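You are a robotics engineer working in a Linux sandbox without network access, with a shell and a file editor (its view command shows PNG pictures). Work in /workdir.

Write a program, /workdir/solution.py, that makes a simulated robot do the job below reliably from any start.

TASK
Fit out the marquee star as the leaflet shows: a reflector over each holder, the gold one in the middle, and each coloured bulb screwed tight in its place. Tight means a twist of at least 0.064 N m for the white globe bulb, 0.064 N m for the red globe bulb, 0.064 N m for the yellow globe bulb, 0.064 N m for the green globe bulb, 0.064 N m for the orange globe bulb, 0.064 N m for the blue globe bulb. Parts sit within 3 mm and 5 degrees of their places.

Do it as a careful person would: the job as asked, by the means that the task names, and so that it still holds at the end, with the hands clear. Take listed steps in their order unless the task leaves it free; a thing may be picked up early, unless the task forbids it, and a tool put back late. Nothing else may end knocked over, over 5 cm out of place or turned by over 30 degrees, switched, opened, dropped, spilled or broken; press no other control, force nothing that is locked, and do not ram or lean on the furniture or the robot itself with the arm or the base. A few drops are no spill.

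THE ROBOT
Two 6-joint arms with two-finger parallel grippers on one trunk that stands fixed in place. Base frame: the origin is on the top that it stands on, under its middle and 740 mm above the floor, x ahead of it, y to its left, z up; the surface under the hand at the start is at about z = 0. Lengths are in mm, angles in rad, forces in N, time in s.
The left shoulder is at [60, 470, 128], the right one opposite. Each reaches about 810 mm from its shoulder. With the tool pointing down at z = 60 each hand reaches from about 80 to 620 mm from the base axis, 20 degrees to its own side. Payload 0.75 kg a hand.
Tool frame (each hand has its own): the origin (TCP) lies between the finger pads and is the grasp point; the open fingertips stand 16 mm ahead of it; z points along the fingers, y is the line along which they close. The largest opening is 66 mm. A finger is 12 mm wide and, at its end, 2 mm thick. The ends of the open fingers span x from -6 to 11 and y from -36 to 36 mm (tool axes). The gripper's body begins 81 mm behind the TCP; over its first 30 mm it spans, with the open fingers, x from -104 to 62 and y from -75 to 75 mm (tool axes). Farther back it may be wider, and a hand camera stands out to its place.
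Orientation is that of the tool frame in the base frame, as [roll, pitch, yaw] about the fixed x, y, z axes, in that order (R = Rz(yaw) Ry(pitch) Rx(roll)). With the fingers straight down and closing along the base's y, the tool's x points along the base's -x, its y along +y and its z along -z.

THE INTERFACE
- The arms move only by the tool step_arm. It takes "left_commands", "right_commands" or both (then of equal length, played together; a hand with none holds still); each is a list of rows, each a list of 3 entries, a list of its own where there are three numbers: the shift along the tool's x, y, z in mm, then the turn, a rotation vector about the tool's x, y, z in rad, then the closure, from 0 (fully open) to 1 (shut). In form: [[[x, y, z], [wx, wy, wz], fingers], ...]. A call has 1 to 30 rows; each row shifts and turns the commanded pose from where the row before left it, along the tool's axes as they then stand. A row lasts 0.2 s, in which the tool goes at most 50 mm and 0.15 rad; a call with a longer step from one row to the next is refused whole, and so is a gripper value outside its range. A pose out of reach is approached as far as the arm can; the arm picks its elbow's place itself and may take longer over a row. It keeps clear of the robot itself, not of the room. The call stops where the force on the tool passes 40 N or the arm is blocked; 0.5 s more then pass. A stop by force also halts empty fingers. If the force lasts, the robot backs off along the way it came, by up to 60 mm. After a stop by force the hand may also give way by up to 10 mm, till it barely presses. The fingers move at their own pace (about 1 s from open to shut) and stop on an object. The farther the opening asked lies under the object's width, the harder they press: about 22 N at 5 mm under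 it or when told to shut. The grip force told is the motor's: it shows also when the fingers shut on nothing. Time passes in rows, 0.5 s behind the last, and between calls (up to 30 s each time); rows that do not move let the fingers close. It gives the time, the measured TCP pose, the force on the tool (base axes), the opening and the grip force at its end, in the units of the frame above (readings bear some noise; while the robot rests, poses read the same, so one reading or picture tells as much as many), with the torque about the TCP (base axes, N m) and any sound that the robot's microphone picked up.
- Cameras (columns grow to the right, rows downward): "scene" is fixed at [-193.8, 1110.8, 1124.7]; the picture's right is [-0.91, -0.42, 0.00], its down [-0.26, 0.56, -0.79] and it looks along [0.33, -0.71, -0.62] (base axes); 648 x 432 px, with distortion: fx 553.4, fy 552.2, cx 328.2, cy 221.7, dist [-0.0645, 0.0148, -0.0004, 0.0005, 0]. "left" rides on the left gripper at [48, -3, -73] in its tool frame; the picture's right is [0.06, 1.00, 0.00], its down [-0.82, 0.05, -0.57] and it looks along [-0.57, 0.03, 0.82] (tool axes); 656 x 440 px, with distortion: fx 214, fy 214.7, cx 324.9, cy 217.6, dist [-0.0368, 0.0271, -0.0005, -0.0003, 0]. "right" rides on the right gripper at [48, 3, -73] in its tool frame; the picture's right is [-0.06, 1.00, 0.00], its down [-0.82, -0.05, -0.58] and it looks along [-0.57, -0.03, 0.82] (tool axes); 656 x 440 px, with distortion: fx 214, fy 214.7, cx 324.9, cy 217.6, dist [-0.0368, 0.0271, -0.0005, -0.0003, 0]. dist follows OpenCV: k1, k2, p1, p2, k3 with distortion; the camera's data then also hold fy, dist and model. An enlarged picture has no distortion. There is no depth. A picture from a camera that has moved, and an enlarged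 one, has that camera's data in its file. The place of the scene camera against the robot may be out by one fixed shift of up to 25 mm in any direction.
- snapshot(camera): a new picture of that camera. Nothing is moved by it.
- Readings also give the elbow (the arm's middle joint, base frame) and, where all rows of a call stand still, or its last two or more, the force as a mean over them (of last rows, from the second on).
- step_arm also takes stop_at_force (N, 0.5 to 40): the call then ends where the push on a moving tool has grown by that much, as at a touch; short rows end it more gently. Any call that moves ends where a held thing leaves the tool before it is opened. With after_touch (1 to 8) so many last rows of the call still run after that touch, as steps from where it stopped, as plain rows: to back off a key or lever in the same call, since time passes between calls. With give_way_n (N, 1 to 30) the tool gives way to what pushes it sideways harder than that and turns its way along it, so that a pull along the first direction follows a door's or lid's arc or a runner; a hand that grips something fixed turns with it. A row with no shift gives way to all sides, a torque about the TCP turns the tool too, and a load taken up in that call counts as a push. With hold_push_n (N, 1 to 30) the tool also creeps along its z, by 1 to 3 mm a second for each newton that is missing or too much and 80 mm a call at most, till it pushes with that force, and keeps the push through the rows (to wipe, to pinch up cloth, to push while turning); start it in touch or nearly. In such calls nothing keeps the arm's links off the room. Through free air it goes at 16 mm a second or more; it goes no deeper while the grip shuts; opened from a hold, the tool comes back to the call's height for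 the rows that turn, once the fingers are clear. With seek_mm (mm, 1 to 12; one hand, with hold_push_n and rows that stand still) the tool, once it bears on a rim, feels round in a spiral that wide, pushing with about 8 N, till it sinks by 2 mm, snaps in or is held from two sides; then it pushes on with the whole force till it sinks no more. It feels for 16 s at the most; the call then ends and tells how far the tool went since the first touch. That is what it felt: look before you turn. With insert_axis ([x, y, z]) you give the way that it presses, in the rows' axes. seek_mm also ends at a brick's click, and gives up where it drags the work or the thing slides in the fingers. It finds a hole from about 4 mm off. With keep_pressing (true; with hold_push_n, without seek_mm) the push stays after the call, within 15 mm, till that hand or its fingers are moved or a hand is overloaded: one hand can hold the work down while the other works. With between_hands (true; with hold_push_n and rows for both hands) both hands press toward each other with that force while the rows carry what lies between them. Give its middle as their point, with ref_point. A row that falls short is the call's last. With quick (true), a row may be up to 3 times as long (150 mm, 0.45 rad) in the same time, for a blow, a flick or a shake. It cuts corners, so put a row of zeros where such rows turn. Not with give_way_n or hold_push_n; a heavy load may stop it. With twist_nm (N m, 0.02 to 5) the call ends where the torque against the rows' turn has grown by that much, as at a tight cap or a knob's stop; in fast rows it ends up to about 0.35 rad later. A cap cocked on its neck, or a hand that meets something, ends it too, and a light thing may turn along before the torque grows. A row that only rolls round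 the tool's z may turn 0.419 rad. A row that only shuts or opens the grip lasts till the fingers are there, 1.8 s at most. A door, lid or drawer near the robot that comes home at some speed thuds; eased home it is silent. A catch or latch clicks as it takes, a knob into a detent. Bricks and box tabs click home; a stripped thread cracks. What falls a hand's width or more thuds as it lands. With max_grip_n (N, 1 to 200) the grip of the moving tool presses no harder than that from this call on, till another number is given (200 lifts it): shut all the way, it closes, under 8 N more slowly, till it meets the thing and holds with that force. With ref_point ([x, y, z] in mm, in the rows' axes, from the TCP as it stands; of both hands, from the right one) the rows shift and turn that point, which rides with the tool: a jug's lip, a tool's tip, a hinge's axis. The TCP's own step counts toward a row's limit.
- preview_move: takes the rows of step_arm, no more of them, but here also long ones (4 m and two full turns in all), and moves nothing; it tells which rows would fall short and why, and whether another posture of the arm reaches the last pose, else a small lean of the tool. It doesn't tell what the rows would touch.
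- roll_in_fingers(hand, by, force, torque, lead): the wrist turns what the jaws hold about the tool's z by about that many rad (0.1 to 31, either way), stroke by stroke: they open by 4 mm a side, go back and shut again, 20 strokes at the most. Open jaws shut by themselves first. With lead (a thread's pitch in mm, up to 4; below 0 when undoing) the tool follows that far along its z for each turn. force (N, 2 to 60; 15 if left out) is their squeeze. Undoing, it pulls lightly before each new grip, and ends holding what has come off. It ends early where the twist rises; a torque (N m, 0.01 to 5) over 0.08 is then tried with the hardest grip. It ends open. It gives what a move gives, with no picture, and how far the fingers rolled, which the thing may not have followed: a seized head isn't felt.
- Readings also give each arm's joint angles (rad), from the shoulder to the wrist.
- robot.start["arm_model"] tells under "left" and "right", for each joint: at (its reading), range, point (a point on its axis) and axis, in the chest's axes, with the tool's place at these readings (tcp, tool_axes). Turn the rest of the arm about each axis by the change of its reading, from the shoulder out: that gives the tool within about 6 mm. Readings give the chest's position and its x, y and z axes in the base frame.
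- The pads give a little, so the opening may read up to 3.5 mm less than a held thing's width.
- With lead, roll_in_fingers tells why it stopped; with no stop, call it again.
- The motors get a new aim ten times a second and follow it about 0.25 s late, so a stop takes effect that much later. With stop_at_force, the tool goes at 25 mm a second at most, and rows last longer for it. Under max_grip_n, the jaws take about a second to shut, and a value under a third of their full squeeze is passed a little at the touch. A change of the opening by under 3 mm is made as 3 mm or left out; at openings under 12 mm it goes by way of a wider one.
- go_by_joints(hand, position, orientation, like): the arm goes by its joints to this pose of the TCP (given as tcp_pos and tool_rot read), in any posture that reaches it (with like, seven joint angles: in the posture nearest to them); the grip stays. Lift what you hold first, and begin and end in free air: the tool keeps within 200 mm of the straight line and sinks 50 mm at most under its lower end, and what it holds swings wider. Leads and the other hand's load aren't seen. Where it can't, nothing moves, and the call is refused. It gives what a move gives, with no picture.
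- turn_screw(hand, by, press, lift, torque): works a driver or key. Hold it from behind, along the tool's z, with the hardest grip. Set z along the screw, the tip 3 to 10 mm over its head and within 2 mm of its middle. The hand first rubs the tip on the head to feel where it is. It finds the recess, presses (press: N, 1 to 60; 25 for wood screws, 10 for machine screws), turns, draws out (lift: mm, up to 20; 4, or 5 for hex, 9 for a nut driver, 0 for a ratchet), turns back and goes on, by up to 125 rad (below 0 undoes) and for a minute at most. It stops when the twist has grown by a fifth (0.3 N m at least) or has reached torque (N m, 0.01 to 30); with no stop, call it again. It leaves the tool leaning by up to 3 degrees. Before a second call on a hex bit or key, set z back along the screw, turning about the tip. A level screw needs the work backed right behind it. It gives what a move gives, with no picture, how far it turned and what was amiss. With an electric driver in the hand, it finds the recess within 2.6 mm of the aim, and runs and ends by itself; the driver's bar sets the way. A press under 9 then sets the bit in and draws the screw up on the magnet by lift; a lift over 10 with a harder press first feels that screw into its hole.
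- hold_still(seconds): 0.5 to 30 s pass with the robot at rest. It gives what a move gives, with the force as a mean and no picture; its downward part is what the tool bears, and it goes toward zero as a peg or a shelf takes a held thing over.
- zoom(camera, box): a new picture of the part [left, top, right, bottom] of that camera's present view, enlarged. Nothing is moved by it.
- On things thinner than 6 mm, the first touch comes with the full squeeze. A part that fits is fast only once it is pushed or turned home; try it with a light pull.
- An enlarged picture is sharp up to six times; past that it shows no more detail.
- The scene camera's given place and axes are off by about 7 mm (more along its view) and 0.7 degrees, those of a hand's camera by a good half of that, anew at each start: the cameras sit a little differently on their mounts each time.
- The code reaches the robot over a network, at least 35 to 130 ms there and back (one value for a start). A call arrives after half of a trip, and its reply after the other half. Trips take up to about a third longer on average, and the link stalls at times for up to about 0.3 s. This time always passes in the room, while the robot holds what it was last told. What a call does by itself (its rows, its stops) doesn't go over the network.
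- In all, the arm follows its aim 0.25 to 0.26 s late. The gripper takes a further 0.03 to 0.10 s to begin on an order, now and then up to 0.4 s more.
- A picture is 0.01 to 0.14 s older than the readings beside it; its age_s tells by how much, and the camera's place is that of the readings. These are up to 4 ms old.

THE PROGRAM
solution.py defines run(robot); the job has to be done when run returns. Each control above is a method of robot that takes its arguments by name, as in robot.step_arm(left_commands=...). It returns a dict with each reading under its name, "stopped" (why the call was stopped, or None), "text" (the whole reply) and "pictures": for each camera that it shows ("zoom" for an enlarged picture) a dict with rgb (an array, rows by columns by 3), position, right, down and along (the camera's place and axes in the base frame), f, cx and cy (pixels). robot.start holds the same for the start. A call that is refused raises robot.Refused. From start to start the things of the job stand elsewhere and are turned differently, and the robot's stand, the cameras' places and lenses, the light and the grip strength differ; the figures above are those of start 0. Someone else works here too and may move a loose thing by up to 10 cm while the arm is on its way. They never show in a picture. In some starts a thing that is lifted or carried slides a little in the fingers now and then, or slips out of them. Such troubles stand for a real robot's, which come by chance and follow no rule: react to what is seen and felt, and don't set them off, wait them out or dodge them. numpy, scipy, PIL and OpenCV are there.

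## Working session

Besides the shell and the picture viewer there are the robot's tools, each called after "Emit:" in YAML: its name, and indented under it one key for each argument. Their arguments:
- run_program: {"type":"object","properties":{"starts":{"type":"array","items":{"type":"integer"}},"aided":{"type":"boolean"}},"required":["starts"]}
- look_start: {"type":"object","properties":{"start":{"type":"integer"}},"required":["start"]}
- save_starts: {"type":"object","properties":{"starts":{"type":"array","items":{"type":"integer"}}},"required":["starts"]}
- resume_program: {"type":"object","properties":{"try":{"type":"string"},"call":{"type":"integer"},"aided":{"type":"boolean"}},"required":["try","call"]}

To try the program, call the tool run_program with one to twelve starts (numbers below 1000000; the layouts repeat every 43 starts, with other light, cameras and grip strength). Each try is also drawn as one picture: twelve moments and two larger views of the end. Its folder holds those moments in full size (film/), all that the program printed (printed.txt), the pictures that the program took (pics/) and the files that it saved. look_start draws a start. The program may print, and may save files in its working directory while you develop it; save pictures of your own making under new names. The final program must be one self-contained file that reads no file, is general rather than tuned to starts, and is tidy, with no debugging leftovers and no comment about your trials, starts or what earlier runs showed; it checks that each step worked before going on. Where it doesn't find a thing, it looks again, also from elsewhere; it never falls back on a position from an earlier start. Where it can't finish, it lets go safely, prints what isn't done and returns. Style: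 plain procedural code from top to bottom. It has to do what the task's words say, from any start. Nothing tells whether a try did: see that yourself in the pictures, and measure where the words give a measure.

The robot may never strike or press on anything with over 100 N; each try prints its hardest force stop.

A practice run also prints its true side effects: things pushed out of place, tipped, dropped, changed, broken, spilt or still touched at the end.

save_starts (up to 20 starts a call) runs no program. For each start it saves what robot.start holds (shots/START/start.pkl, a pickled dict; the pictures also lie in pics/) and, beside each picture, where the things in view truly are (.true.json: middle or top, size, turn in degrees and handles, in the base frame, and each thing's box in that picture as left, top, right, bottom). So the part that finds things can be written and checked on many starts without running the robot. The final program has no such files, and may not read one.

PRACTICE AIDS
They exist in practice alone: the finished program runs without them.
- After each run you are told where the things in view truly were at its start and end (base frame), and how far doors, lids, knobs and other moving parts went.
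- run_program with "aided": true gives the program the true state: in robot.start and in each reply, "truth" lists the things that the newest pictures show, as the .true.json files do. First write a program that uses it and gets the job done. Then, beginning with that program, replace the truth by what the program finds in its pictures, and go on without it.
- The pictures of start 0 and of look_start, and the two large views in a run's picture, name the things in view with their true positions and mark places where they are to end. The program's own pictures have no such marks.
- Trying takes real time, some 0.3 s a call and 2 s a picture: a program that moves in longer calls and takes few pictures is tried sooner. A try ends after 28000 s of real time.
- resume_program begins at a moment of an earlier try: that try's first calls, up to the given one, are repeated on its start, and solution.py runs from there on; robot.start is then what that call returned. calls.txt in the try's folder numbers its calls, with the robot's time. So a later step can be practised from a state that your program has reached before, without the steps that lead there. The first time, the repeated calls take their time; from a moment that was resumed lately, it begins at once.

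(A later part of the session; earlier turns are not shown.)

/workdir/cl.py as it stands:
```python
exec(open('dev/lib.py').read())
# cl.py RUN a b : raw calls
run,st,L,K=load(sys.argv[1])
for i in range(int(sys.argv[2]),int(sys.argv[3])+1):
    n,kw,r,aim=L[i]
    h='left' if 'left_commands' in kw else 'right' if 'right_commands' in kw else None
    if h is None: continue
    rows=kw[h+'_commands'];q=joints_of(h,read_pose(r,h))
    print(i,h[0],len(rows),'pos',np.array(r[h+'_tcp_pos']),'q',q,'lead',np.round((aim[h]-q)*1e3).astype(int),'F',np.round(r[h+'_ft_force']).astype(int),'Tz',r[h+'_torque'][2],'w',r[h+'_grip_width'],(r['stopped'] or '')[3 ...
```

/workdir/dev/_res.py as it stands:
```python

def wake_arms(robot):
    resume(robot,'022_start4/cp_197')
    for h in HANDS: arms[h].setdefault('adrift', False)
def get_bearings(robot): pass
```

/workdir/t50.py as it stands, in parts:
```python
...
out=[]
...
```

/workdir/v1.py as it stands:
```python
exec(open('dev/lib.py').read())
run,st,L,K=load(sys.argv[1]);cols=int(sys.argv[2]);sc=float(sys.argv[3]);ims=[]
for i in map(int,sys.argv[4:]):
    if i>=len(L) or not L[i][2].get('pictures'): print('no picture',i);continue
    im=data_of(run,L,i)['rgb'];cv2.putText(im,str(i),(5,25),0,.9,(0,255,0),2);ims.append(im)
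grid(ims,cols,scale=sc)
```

```bash
cd /workdir; f(){ grep -vE "look|CHECKP|line up|rings|ring |refit|hover shift" runs/$1/out.txt | awk -F'[][ ]' -v a=$2 -v b=$3 '$2>=a && $2<=b' | sed -E 's/(\.[0-9])[0-9]+/\1/g; s/^\[([0-9]+) [0-9]+\]/\1/; s/T \[[^]]*\]//' | tr -s ' ' | cut -c1-110; }; python3 cl.py 030_start19 242 246 | cut -c1-150;python3 cl.py 030_start19 302 309 | cut -c1-150; f 030_start19 310 335 | head -8; echo ...; f 030_start19 1060 1125;  python3 v1.py 030_start19 3 0.6 239 299 305 1113 1116 1119
```

```text
242 r 1 pos [ 442.  -437.2   21.7] q [ 0.05  0.5   1.69  0.08  0.99 -1.26] lead [-1 -6  1 -3  0 -2] F [1 0 2] Tz 0.05 w 58.0 
243 r 1 pos [ 440.8 -437.    20.7] q [ 0.05  0.5   1.69  0.08  0.99 -1.26] lead [ 0 -6 -3 -1 -3  2] F [-1  0  3] Tz -0.02 w 35.0 
244 r 1 pos [ 440.8 -437.    20.7] q [ 0.05  0.5   1.69  0.08  0.99 -1.26] lead [ 0 -6 -3 -1 -3  2] F [0 0 4] Tz -0.02 w 35.0 
245 r 1 pos [ 440.8 -436.9   20.5] q [ 0.05  0.5   1.7   0.08  0.99 -1.26] lead [-1 -6 -4 -1 -1  2] F [0 0 2] Tz -0.05 w 58.0 
246 r 5 pos [ 441.3 -436.3   73.2] q [ 0.05  0.41  1.63  0.08  1.14 -1.25] lead [  -1   86   62    2 -153   -5] F [ 1  0 -4] Tz -0.04 w 58.0 
302 r 1 pos [ 422.7 -502.2   21. ] q [ 0.15  0.35  2.03 -0.77  0.67 -1.57] lead [ 2 -3  3 -6 -1  7] F [-2  0  3] Tz 0.02 w 37.8 
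303 r 3 pos [ 423.  -502.4   45.7] q [ 0.15  0.29  2.01 -0.7   0.73 -1.66] lead [  2  60  25 -69 -60  96] F [ 1 -1 -5] Tz 0.07 w 35.6 
306 r 20 pos [353.4 -68.8 127.6] q [ 0.8   0.49  1.41  0.45  0.95 -0.94] lead [ -645  -230   590 -1147  -206  -728] F [-4 -2 -1] Tz -0.01 w 35.3 
307 r 1 pos [353.3 -68.7 127.2] q [ 0.8   0.49  1.41  0.45  0.94 -0.94] lead [  1  -1 -11   5   1   1] F [-2 -2  0] Tz -0.01 w 35.3 
308 r 1 pos [353.1 -68.2 127.1] q [ 0.8   0.49  1.41  0.45  0.95 -0.94] lead [ 3 -3 -7  0 -4  4] F [-4 -3  0] Tz -0.04 w 58.2 
309 r 1 pos [352.7 -68.1 131.5] q [ 0.8   0.48  1.4   0.45  0.96 -0.93] lead [  2   2   0   2 -15  -5] F [ 1  1 -3] Tz -0.07 w 58.2 
310 === fit_bulb 2
314 seated 2 [-0.3 -0.1 1.6] 0.2
318 globe on [ 93.2 -396.4 -0.6 ]
318 planned right [-32.0 0. -47.5 ] lean 34 58.0
324 at part tcp [ 475.9 -362.9 51.5] miss [-0.5 -0.3 -1.1] F [-0.3 1.7 -2.5] w 58.2 0.1 
328 grip [2.8 0.1 7.3] [-30.1 -1.4 -48.7] tilt 2.4
331 grip [2.9 0.0 7.4] [-30.3 -1.2 -48.5] tilt 0.4
334 grip [2.9 0.1 7.4] [-29.9 -1.0 -48.8] tilt 0.1
...
1061 stroke tcp [ 380.8 -121.3 85.8 ] miss F [-3.4 -2.7 0.1] w 37.8 12.2 
1065 globe on [ 0.7 0.2 30.5]
1065 settled tcp [ 381.1 -121.1 82.6] miss [-0.7 -0.4 -0.3] F [-2.8 -2.2 -0.1] w 51.8 0.1 
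1068 stroke tcp [ 380.6 -121.3 82.2] miss F [-2.9 -2.2 2.1] w 38.1 12.6 
1072 globe on [ 0.7 0.2 28.3]
1072 settled tcp [ 380.9 -121.7 79.5] miss [-0.5 0.0 0.4] F [-3.4 -3.3 -1. ] w 52.1 0.1 
1075 stroke tcp [ 380.7 -121.3 79.5] miss F [-0.3 -0.4 1.9] w 37.8 12.1 
1079 globe on [ 0.6 0.2 26.3 ]
1079 settled tcp [ 380.7 -121.9 76.5] miss [-0.1 0.3 1.4] F [-2. -2.2 1. ] w 51.8 0.0 
1107 twist 0.1 at -0.7 [ 0.0 0.0 0.0 0.0 0.0 -0.0 0.0 0.1 0.1 0.1 0.1 0.1]
1107 stroke tcp [ 381.0 -119.9 77.4] miss F [0.1 0.5 4.7] w 37.8 11.8 
1110 globe on [ 0.0 -0.2 25.1]
1111 === fit_bulb 0
1120 TROUBLE fit_bulb the reflector has left its holder
1120 === fit_reflector 0
```

View /workdir/pics/m.png

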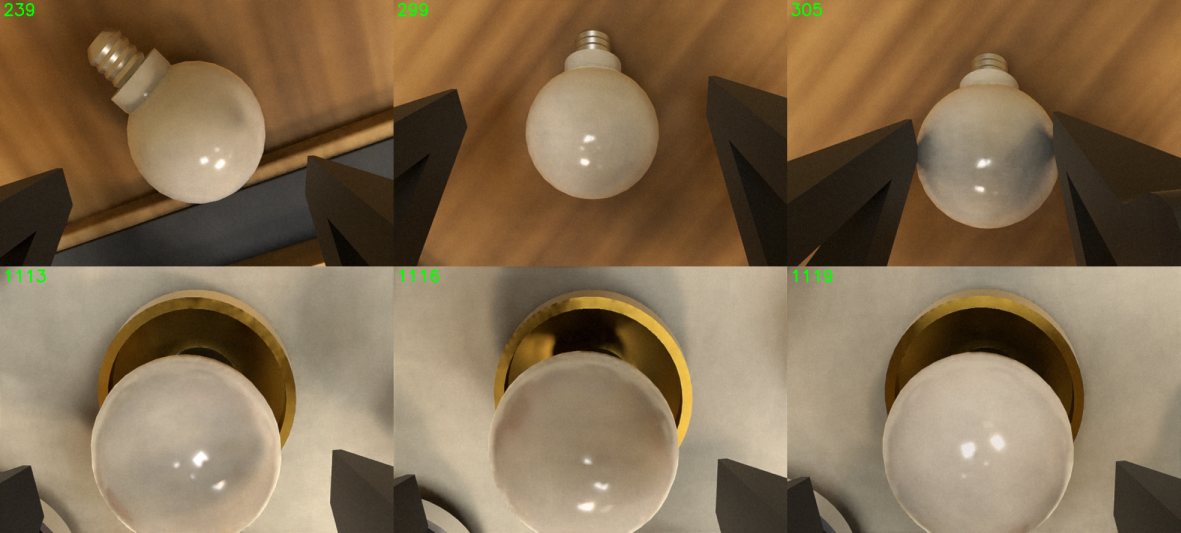

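```bash
cd /workdir; cat > f.sh <<'EOF'
#!/bin/bash
grep -vE "look|CHECKP|rings|ring |hover shift${4:+|$4}" runs/$1/out.txt | awk -F'[][ ]' -v a=$2 -v b=$3 '$2>=a && $2<=b' | sed -E 's/(\.[0-9])[0-9]+/\1/g; s/^\[([0-9]+) [0-9]+\]/\1/; s/T \[[^]]*\]//' | tr -s ' ' | cut -c1-110
EOF
chmod +x f.sh; grep "spotted white" runs/030_start19/out.txt | cut -c1-70 | head -4; ./f.sh 030_start19 425 440 "line up"; echo; ./f.sh 030_start19 598 612; echo; ./f.sh 030_start19 784 790; python3 cl.py 030_start19 786 789 | cut -c1-40,115-; python3 cl.py 030_start19 600 610 | cut -c1-40,115-; echo; ./f.sh 030_start13 782 795 "line up"; echo;  ./f.sh 030_start22 626 652 "line up|refit";  ./f.sh 030_start22 864 885 "line up|refit"
```

```text
[54 62] spotted white [ 448.69 -432.04   20.  ] 0.93
[266 278] spotted white [ 445.2  -436.46   20.  ] 0.90
[630 721] spotted white [353.05 -41.1   81.  ] 0.47
[810 966] spotted white [ 558.9  -254.72   68.  ] 0.46
428 refit 427 score 4 turned 0.9
429 at part tcp [ 474.4 -259.2 51.9] miss [-0.1 0.0 -1.9 ] F [1.6 0.8 2.5] w 58.0 0.1 
433 refit 432 score 29 turned 0.3
433 grip [1.7 0.1 3.9] [-31.7 -0.1 -47.6] tilt 0.7
436 refit 435 score 30 turned 18.0
436 grip [ 0.6 -0.1 4.9] [-44.8 -2.2 -35.5] tilt 18.0
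436 TROUBLE fit_bulb the bulb has turned in the fingers
438 turning cost 1.3 5

599 refit 598 score 26 turned 0.5
599 grip [-8.1 -0.2 -2.5] [-38.8 -5.4 -41.7] tilt 0.9
599 line up [ 0.1 1.0 -7.2] aside 2.2
604 refit 603 score 25 turned 1.4
604 grip [-8.1 -0.2 -2.5] [-37.8 -5.1 -42.6] tilt 1.0
604 line up [-0.7 -1.2 -6.1] aside 0.7
607 refit 606 score 21 turned 1.9
607 grip [-9.2 -0.2 -3.1] [-39.2 -4.7 -41.4] tilt 0.4
607 set in: globe [-0.4 1.3 35.7] tip [-0.2 1.1 -0.0]
608 TROUBLE fit_bulb the part has slipped out
611 === fit_bulb 4

786 refit 785 score 27 turned 1.7
787 at part tcp [ 416.1 -222.1 30.1] miss [ 0.6 -0.5 1.2] F [1.5 0.4 3. ] w 58.0 0.1 
788 TROUBLE fit_bulb the fingers did not close on the part
786 r 4 pos [ 412.3 -227.7   35.7] q [ 0] Tz -0.05 w 58.0 
787 r 1 pos [ 410.6 -228.9   33.6] q [ 0z 0.0 w 35.0 
788 r 1 pos [ 410.6 -228.9   33.6] q [ 0z 0.01 w 35.0 
789 r 1 pos [ 410.6 -228.9   33.4] q [ 0z 0.01 w 58.0 
600 r 1 pos [295.  -97.8  96.5] q [ 0.68 w 35.8 
601 r 1 pos [295.6 -97.1  96.6] q [ 0.67 w 35.8 
604 r 1 pos [294.7 -96.5  89.5] q [ 0.67] Tz -0.05 w 35.6 
607 r 1 pos [293.4 -95.1  87.7] q [ 0.68] Tz -0.08 w 35.0 
608 r 1 pos [293.4 -95.1  87.6] q [ 0.68] Tz -0.04 w 35.0 
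609 r 1 pos [294.1 -97.5  82. ] q [ 0.67.03 w 58.0 
610 r 5 pos [294.  -98.1 133.1] q [ 0.67] Tz -0.13 w 58.0 

784 refit 783 score 22 turned 1.7
784 grip [ 1.2 0.3 -1.7] [-33.5 -23.2 -40.1] tilt 1.2
784 set in: globe [-0.7 0.5 35.7 ] tip [-1.2 -0.0 -0.0]
787 refit 786 score 20 turned 2.8
787 grip [-1.2 0.1 -4.0] [-34.3 -25.2 -38.2] tilt 3.7
787 set in: globe [ 0.9 0.7 35.5] tip [-1.1 -0.1 -0.2]
790 refit 789 score 19 turned 1.9
790 grip [-1.7 0.1 -4.0] [-34.7 -26.5 -37.0] tilt 5.3
790 set in: globe [ 1.6 1.2 35.3] tip [-1.5 0.2 -0.3]
793 refit 792 score 25 turned 5.6
793 grip [-1.9 0.1 -3.9] [-38.5 -26.7 -32.9 ] tilt 10.3
793 TROUBLE fit_bulb the bulb has turned in the fingers
795 turning cost 4.4 10

628 grip [ 1.5 -0.2 0.9] [-32.7 18.0 -43.3] tilt 1.5
631 grip [ 1.5 -0.2 0.8] [-33.4 18.5 -42.6] tilt 0.2
634 grip [ 1.3 -0.2 1.2] [-33.1 18.6 -42.8] tilt 0.7
634 set in: globe [-0.3 -0.7 34.0] tip [-0.1 -1.1 -1.7]
641 TROUBLE fit_bulb the bulb does not stand in its holder
641 === fit_bulb 2
644 TROUBLE fit_bulb the bulb is no longer where it was
644 === fit_bulb 3
648 seated 3 [-0.1 -0.2 1.7] 0.0
651 TROUBLE fit_bulb the bulb is no longer where it was
652 === fit_bulb 3
864 grip [ 2.6 -0.0 1.2] [-32.2 -1.8 -47.3] tilt 3.0
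867 grip [ 2.6 -0.1 1.3 ] [-32.5 -1.9 -47.1] tilt 0.4
870 grip [ 2.6 -0.0 1.2] [-33.0 -1.8 -46.7] tilt 0.8
873 grip [ 2.4 -0.1 1.4] [-34.2 -1.7 -45.8] tilt 3.0
873 set in: globe [ 0.1 1.3 33.3] tip [-0.7 -0.2 -2.4]
879 TROUBLE fit_bulb the bulb does not stand in its holder
879 === fit_bulb 5
882 globe on [22.0 39.0 1.5]
885 lies [396.1 -89.9 57.4] tilt 89 way 113 score 49
885 planned right [-53.1 21.4 0. ] lean 3 58.0
```

```bash
cd /workdir; ls; wc -l src/*.py; cat mk.sh; cat res.sh; cat dev/x1.py; cat dev/common.py | head -80
```

```text
__pycache__
all.pkl
all2.pkl
build.sh
cl.py
ctx.py
dev
ed.py
f.sh
fails.py
feat.pkl
globes_res.pkl
held.pkl
leaf.py
mk.sh
mont.py
o1.txt
o2.txt
p1.py
p10.py
p11.py
p2.py
p3.py
p4.py
p5.py
p6.py
p7.py
p8.py
p9.py
pics
res.sh
runs
shots
sm.py
solution.py
src
src_022
src_027
start0
t1.py
t10.py
t11.py
t12.py
t13.py
t14.py
t15.py
t16.py
t17.py
t18.py
t19.py
t2.py
t20.py
t21.py
t22.py
t23.py
t24.py
t25.py
t26.py
t27.py
t28.py
t29.py
t3.py
t30.py
t31.py
t32.py
t33.py
t34.py
t35.py
t36.py
t37.py
t38.py
t39.py
t4.py
t40.py
t41.py
t42.py
t43.py
t44.py
t45.py
t46.py
t47.py
t48.py
t49.py
t5.py
t50.py
t51.py
t52.py
t53.py
t54.py
t55.py
t56.py
t57.py
t58.py
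t59.py
t6.py
t60.py
t61.py
t62.py
t63.py
t64.py
t65.py
t66.py
t67.py
t68.py
t69.py
t7.py
t70.py
t71.py
t72.py
t73.py
t8.py
t9.py
tr.py
tr2.py
v1.py
  361 src/a_geometry.py
  402 src/b_camera.py
  267 src/c_things.py
  180 src/d_paths.py
  167 src/e_search.py
  327 src/f_handling.py
  255 src/g_bulbs.py
   77 src/h_main.py
 2036 total
#!/bin/bash
./build.sh src/*.py dev/common.py "$@" && python3 -m pyflakes solution.py 2>/dev/null | grep -v "_LOG\|redefinition" | head
#!/bin/bash
# res.sh RUN CALL [extra] : dev build that resumes from a checkpoint
cat > dev/_res.py <<EOT

def wake_arms(robot):
    resume(robot,'$1/cp_$2')
    for h in HANDS: arms[h].setdefault('adrift', False)
def get_bearings(robot): pass
EOT
./mk.sh dev/_res.py $3

ROUNDS = 3

def kp(tag,P,*a): keep(tag,[{k:v for k,v in p.items() if k in('hand','q','width','zoom','f','centre','dist','pose','call')} for p in P],{h:arms[h]['mount'] for h in HANDS},belief['mean'].copy(),*a)
_as_picture=as_picture
def as_picture(*a,**k):
    p=_as_picture(*a,**k);p['call']=len(_LOG)-1;return p
def dev_truth(robot):
    T=robot.start['truth'];s=[t for t in T if t['name']=='marquee star'][0]
    M=placed(STAR)@frame(-(np.array(s['centre'])-[23.6,0,0])*[1,1,0])
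    return [(t['name'].split()[0],'bulb' if 'bulb' in t['name'] else 'reflector',carry(M,t['centre']),t['tilt']) for t in T if 'bulb' in t['name'] or 'reflector' in t['name']]
def rep(hand,tag,goal=None,pt=(0,0,0)):
    r=arms[hand]['reply'];say(tag,'tcp',carry(true_pose(hand),pt),'miss',miss(hand,goal,pt) if goal is not None else '','F',np.array(r[hand+'_ft_force']),'T',np.array(r[hand+'_torque']),'w',r[hand+'_grip_width'],r[hand+'_grasp_force'],r.get('sound',''))
def watch(robot,hand,pt,tag,radius=35):
    P=look(robot,hand,pt,radius);kp(tag,P);say('watch',tag,P[1]['call'])
def tru(r,name):
    return [(t['centre'],t['yaw'],t['tilt']) for t in r.get('truth',[]) if t['name'].startswith(name)]
import copy as _copy
def kl(p): keep('look',[{k:v for k,v in p.items() if k in('hand','q','width','zoom','f','centre','dist','pose','call')}],{h:arms[h]['mount'] for h in HANDS},belief['mean'].copy(),belief['cov'].copy(),_copy.deepcopy(things))
```

```bash
cd /workdir; cat src/f_handling.py
```

```text
# ---------------------------------------------------------------- picking up and setting down

# Per kind of part: the openings to take it and to let it go with, the grip force, and the opening that it then shows.
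OPENING = {'reflector': OPEN, 'bulb': 58.0}
RELEASE = {'reflector': 59.0, 'bulb': 52.0}
GRIP_FORCE = {'reflector': 10, 'bulb': 8}
HELD_WIDTH = {'reflector': 49.0, 'bulb': 37.8}
# How much farther toward the fingertips a part may sit where there is no room for a deep grip.
SHALLOWER = {'reflector': 3.5, 'bulb': 5.5}
# Heights of the origins over a holder's top: of a seated reflector, and of a bulb set in and screwed home.
REFLECTOR_SEATED, BULB_SET_IN, BULB_HOME = 1.5, 32.8, 25.0
# Places of the board's frame at which a part may be laid down.
RESTING_PLACES = [(x, y, MAT_Z if abs(y) < MAT_HALF[1] else 0) for y in (-267, -440, -480, 200, 250, 300, -160)
                  for x in (0, -60, 60, -110, 110)]


def holder_pose(holder, height=0.0):
    return placed(STAR) @ frame(HOLDERS[holder] + Z * height)


def offset_from(holder, pose):
    """Where a pose's origin is against a holder's top."""
    return pose[:3, 3] - holder_pose(holder)[:3, 3]


def seat_height(thing):
    return REFLECTOR_SEATED if thing['kind'] == 'reflector' else BULB_SET_IN


def nearest_hand(point):
    return min(HANDS, key=lambda hand: norm(point - SHOULDER[hand]))


def holding(hand, grip, pose, width, ignore, **margins):
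    """The cost and pose of the tool that best holds a part, with this grip, at a pose; the part may spin."""
    tools = [pose @ turn(Z, spin) @ inverse(grip) for spin in np.arange(0, 360, 12) * DEG]
    leans = [np.pi - tilt_of(tool) for tool in tools]
    candidates = [(lean / 2, tool) for lean, tool in zip(leans, tools) if lean < 50 * DEG]
    return choose_pose(hand, candidates, width, ignore, **margins)


def plan_grasp(thing, grips, target=None, cramped=None):
    """The cost, hand, tool pose and opening for taking a part by one of the (cost, grip) pairs, on its way to a target.

    In a cramped place the fingers open less, may take it by their very tips, and make do with that gap."""
    kind, best = thing['kind'], (np.inf, None, None, None)
    width, least = OPENING[kind], 6
    if cramped:
        width, least, grips = RELEASE[kind], cramped, grips + [(cost + 1, raised(grip, SHALLOWER[kind])) for cost, grip in grips]
    for hand in HANDS:
        for cost, grip in grips:
            if cost >= best[0]:
                continue
            more, tool = holding(hand, grip, thing['pose'], width, [thing], least=least)
            if tool is not None and target is not None:
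                more += holding(hand, grip, target, RELEASE[kind], [thing])[0]
            if cost + more < best[0]:
                best = (cost + more, hand, tool, width)
    return best


def free_places(thing):
    """Points of the board or the table with nothing near, the nearest first."""
    places = carry(placed(BOARD), RESTING_PLACES)
    places = places[scene_distance(places + Z * 38, [thing]) > 34]
    return places[np.argsort(norm(places - thing['pose'][:3, 3]))]


def refit_reflector(picture, pose):
    """The pose of a reflector that is at this one, or shifted and tipped from it, in an enlarged picture; None if it is not there."""
    fits = [fit_thing('reflector', pose, picture, *search)
            for search in ((2, 0.06, (4, 2.5, 1.5, 1, 1)), (4, 0.2, (10, 6, 4, 2.5, 1.5, 1, 1)))]
    if all(counts[0, 0] < 0.8 * counts[0, 1] for _, counts in fits):
        camera = picture['pose'][:3, :3]
        shifts = np.mgrid[-3:4, -7:8, -6:7:3].reshape(3, -1).T @ camera.T
        tipped = [pose @ turn(camera[:, 0] @ pose[:3, :3], tip * DEG) for tip in range(-28, 29, 4)]
        fits += [fit_thing('reflector', start, picture, 3, 0.15, (4, 2.5, 1.5, 1, 1))
                 for start in likely_reflectors(picture, tipped, shifts)]
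    found, counts = max(fits, key=lambda fit: fit[1][0, 0])
    say('refit', picture['call'], counts.ravel(), len(fits))  # DEV
    return found if counts[0, 0] > 0.55 * max(counts[0, 1], 60) else None


def refit_bulb(picture, bulb):
    """The pose of a bulb that is about where it is believed to be; None if it is not there. Notes whether its stem shows."""
    pose = bulb['pose']
    centre = find_globe(picture, bulb['colour'], pose[:3, 3], least_tint=0 if arms[picture['hand']]['held'] is bulb else 0.15)
    if centre is None:
        return None
    axes = axes_between(0, 55 * DEG)
    found, score = search_axis([picture], [centre], bulb['colour'], axes @ pose[:3, :3].T, 15 * np.arccos(axes[:, 2]))
    say('refit', picture['call'], 'score %.0f turned %.1f' % (score, angle_between(found[:3, 2], pose[:3, 2]) / DEG))  # DEV
    bulb['stem_shows'] = score > 11
    return found if bulb['stem_shows'] else frame(centre - pose[:3, 3]) @ pose


def refit(picture, thing):
    return refit_reflector(picture, thing['pose']) if thing['kind'] == 'reflector' else refit_bulb(picture, thing)


def grips_it(hand, kind):
    return abs(arms[hand]['width'] - HELD_WIDTH[kind]) < 2.5


def measure_held(robot, hand):
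    """Finds how the part lies in the fingers."""
    thing = arms[hand]['held']
    require(grips_it(hand, thing['kind']), 'the part has slipped out')
    middle = carry(true_pose(hand) @ thing['grip'], -Z * 8)
    picture = look(robot, hand, middle, 32)[1]
    pose = refit(picture, thing)
    require(pose is not None, 'the part does not show in the fingers')
    thing.update(pose=pose, grip=inverse(true_pose(hand)) @ pose)
    kp('held', [picture], thing['kind'], thing['colour'], pose); say('grip', thing['grip'][:3, 3], thing['grip'][:3, 2] / DEG, 'tilt %.1f' % (tilt_of(pose) / DEG))  # DEV


def hover(robot, hand, thing, tool, width):
    """Looks at a part from just above the tool pose that takes it; returns that pose corrected, or None if it needs planning anew."""
    use(robot, hand)
    if abs(arms[hand]['width'] - width) > 2:
        set_grip(robot, hand, width)
    travel(robot, hand, raised(tool, 42))
    before = thing['pose']
    pictures = look(robot, hand, before[:3, 3], 40)
    pose = refit(pictures[1], thing)
    if pose is None and thing['kind'] == 'reflector':
        pose = refit_reflector(pictures[1], search_reflector(pictures[0], before[:3, 3], 24)[0])
    kp('hover', pictures[1:], thing['kind'], thing['colour'], pose)  # DEV
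    if pose is None:
        forget(thing)
    require(pose is not None, 'the part is no longer where it was')
    thing['pose'], shift = pose, pose[:3, 3] - before[:3, 3]
    say('hover shift', shift, 'turn %.1f' % (angle_between(pose[:3, 2], before[:3, 2]) / DEG))  # DEV
    return frame(shift) @ tool if norm(shift) < 6 and angle_between(pose[:3, 2], before[:3, 2]) < 10 * DEG else None


def pick_up(robot, thing, target, grips, other_grips):
    """Takes a part, by a grip that gets it to the target or else by one of the others, and lifts it; returns the hand."""
    kind = thing['kind']
    for _ in range(4):
        for wishes in ((grips, target), (other_grips, None), (other_grips, None, 6), (other_grips, None, 3)):
            _, hand, tool, width = plan_grasp(thing, *wishes)
            if hand is not None:
                break
        require(hand, 'the part cannot be got at')
        say('planned', hand, (inverse(tool) @ thing['pose'])[:3, 2] / DEG, 'lean %.0f' % (180 - tilt_of(tool) / DEG), width)  # DEV
        tool = hover(robot, hand, thing, tool, width)
        if tool is not None:
            break
    require(tool is not None, 'the part does not look the same twice')
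    point = carry(inverse(tool), thing['pose'][:3, 3])
    slide(robot, hand, tool)
    settle(robot, hand, tool, point, 1.3)
    rep(hand, 'at part', tool, point)  # DEV
    thing.update(seat=None, taken_at=tool, grip=inverse(true_pose(hand)) @ thing['pose'])
    thing['grip'][1, 3] = 0
    arms[hand]['held'] = thing
    set_grip(robot, hand, 0, max_grip_n=GRIP_FORCE[kind])
    if not grips_it(hand, kind):
        setbacks.append((hand, arms[hand]['q']))
        raise RuntimeError('the fingers did not close on the part')
    slide(robot, hand, raised(true_pose(hand), 25))
    measure_held(robot, hand)
    return hand


def let_go(robot, hand):
    """Opens the fingers and lifts them clear."""
    arm = arms[hand]
    thing, arm['held'] = arm['held'], None
    thing['pose'] = true_pose(hand) @ thing['grip']
    set_grip(robot, hand, RELEASE[thing['kind']])
    slide(robot, hand, raised(true_pose(hand), 40))


def put_down(robot, hand, tool):
    """Sets the held part down with the tool at this pose, or without one where it was taken."""
    thing = arms[hand]['held']
    tool = thing['taken_at'] if tool is None else tool
    travel(robot, hand, raised(tool, 25))
    look(robot, hand)
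    slide(robot, hand, raised(tool, 5))
    sink(robot, hand, raised(tool, -2), thing['grip'][:3, 3])
    rep(hand, 'put down', tool, thing['grip'][:3, 3])  # DEV
    let_go(robot, hand)


def carry_to(robot, hand, holder, depth):
    """Carries the held part to a little above a holder; tells whether its grip allows that."""
    thing = arms[hand]['held']
    tool = holding(hand, thing['grip'], holder_pose(holder, seat_height(thing)), RELEASE[thing['kind']], [thing],
                   least=4, room=-0.05)[1]
    if tool is None:
        return False
    travel(robot, hand, raised(tool, depth - seat_height(thing) + 20))
    measure_held(robot, hand)
    return True


def tool_over(hand, holder, height):
    """The tool pose nearest to the present one that holds the part upright at this height over a holder."""
    grip = arms[hand]['held']['grip']
    pose = true_pose(hand) @ grip
    upright = swing(pose[:3, 2], Z) @ pose
    upright[:3, 3] = holder_pose(holder, height)[:3, 3]
    return upright @ inverse(grip)


def line_up(robot, hand, holder, depth):
    """Brings the held part's lower end, which lies depth under its origin, just over a holder's mouth."""
    thing = arms[hand]['held']
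    for tries in range(12):
        goal, end = tool_over(hand, holder, depth), carry(thing['grip'], -Z * depth)
        error, aside = miss(hand, goal, end), norm(final_steps(hand, goal, end)[2])
        say('line up', error, 'aside %.2f' % aside)  # DEV
        q = readings_for(hand, goal)
        require(joint_room(q) > -0.1 and clearance(hand, q, arms[hand]['width'], [thing]) > 3, 'the grip no longer serves')
        if tilt_of(thing['pose']) > max(2.5, 0.5 * tries) * DEG or aside > 5 or not -12 < error[2] < -1:
            slide(robot, hand, raised(goal, 8))
        elif aside > max(0.95, 0.6 + 0.12 * tries):
            steer(robot, hand, goal, end, 0.75)
        else:
            return
        measure_held(robot, hand)
    raise RuntimeError('the part could not be lined up with its holder')


def lift_again(robot, hand):
    slide(robot, hand, raised(true_pose(hand), 14))
    measure_held(robot, hand)


# ---------------------------------------------------------------- the reflectors

def reflector_grip(lean):
    """The fingers take a reflector by its outer wall, their tips 11 mm under its rim."""
    pad = np.array([3.5 + 3 * np.sin(lean), 0, 12])
    depth = 11.3 - 5 * np.cos(lean) - (5.5 - 3 * abs(np.sin(lean))) * abs(np.sin(lean))
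    return inverse(tool_pose(-Z * depth, 0, lean) @ frame(-pad))


REFLECTOR_GRIPS = [(abs(lean - 10) / 100 + (abs(lean - 10) / 45) ** 3, reflector_grip(lean * DEG))
                   for lean in (10, 0, 20, -10, 28, 35, -20, 42, -30)]


def plan_laying_flat(hand, reflector):
    """The tool pose that lays the held reflector on a free place."""
    plans = [holding(hand, reflector['grip'], frame(place + Z * BOWL_DEPTH), RELEASE['reflector'], [reflector], least=3)
             for place in free_places(reflector)[:12]]
    return min([(cost + number / 10, tool) for number, (cost, tool) in enumerate(plans)] + [(np.inf, None)],
               key=lambda plan: plan[0])[1]


def put_on(robot, hand, holder):
    """Lowers the held reflector over a holder; tells whether the holder has come through its hole."""
    thing = arms[hand]['held']
    line_up(robot, hand, holder, BOWL_DEPTH)
    end = carry(thing['grip'], -Z * BOWL_DEPTH)
    entry, goal = tool_over(hand, holder, BOWL_DEPTH - 3), tool_over(hand, holder, REFLECTOR_SEATED - 1)
    aim = aim_to_sink(hand)
    send(robot, hand, [aim + final_steps(hand, entry, end)[0], aim + sum(final_steps(hand, goal, end)[:2])])
    doubt_star(0.3)
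    measure_held(robot, hand)
    offset = offset_from(holder, thing['pose'] @ frame(-Z * BOWL_DEPTH))
    rep(hand, 'put on', goal, end); say('offset', offset, 'tilt %.1f' % (tilt_of(thing['pose']) / DEG))  # DEV
    return offset[2] < -7 and norm(offset[:2]) < 3.5


def sits_on(picture, holder):
    """Whether an enlarged picture shows a reflector seated on a holder."""
    pose = refit_reflector(picture, holder_pose(holder, REFLECTOR_SEATED))
    if pose is None:
        return False
    offset = offset_from(holder, pose)
    say('seated', holder, offset, '%.1f' % (tilt_of(pose) / DEG))  # DEV
    return norm(offset[:2]) < 2.8 and offset[2] < REFLECTOR_SEATED + 2.8 and tilt_of(pose) < 4.5 * DEG


def inspect_holder(robot, holder):
    """Looks down at a holder, from several sides if need be; tells whether a reflector sits on it."""
    hand = nearest_hand(holder_pose(holder)[:3, 3])
    use(robot, hand)
    for facing in (0, 1.2, -1.2):
        place = holder_pose(holder)[:3, 3]
        pose = viewpoint(hand, place, 75, outward(hand, place) + facing)
        if pose is not None:
            travel(robot, hand, pose)
            picture = look(robot, hand)[0]
            if sits_on(enlarge(robot, picture, holder_pose(holder)[:3, 3], 35), holder):
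                return True
    return False


def note_seated(holder):
    seat = frame(HOLDERS[holder] + Z * REFLECTOR_SEATED)
    things.append({'kind': 'reflector', 'colour': METALS[holder], 'pose': placed(STAR) @ seat, 'seat': seat})


def reflector_on(holder):
    return next((thing for thing in things if is_seated(thing) and norm(thing['seat'][:3, 3] - HOLDERS[holder]) < 20), None)


def has_reflector(holder):
    return reflector_on(holder) is not None


def fit_reflector(robot, holder):
    loose = loose_parts(robot, 'reflector', METALS[holder])
    target = holder_pose(holder, REFLECTOR_SEATED)
    in_the_way = [thing for thing in loose if thing['pose'][2, 3] > RIM_Z]
    reflector = min(in_the_way or loose, key=lambda thing: min(plan_grasp(thing, REFLECTOR_GRIPS, target)[0],
                                                               9 + plan_grasp(thing, REFLECTOR_GRIPS)[0]))
    hand = pick_up(robot, reflector, target, REFLECTOR_GRIPS, REFLECTOR_GRIPS)
    require(carry_to(robot, hand, holder, BOWL_DEPTH), 'the grip does not serve')
    for _ in range(3):
        if put_on(robot, hand, holder):
            break
        lift_again(robot, hand)
    else:
        raise RuntimeError('the reflector did not go over its holder')
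    let_go(robot, hand)
    forget(reflector)
    picture = look(robot, hand, holder_pose(holder)[:3, 3], 35)[1]
    require(sits_on(picture, holder) or inspect_holder(robot, holder), 'the reflector is not seated')
    note_seated(holder)
```

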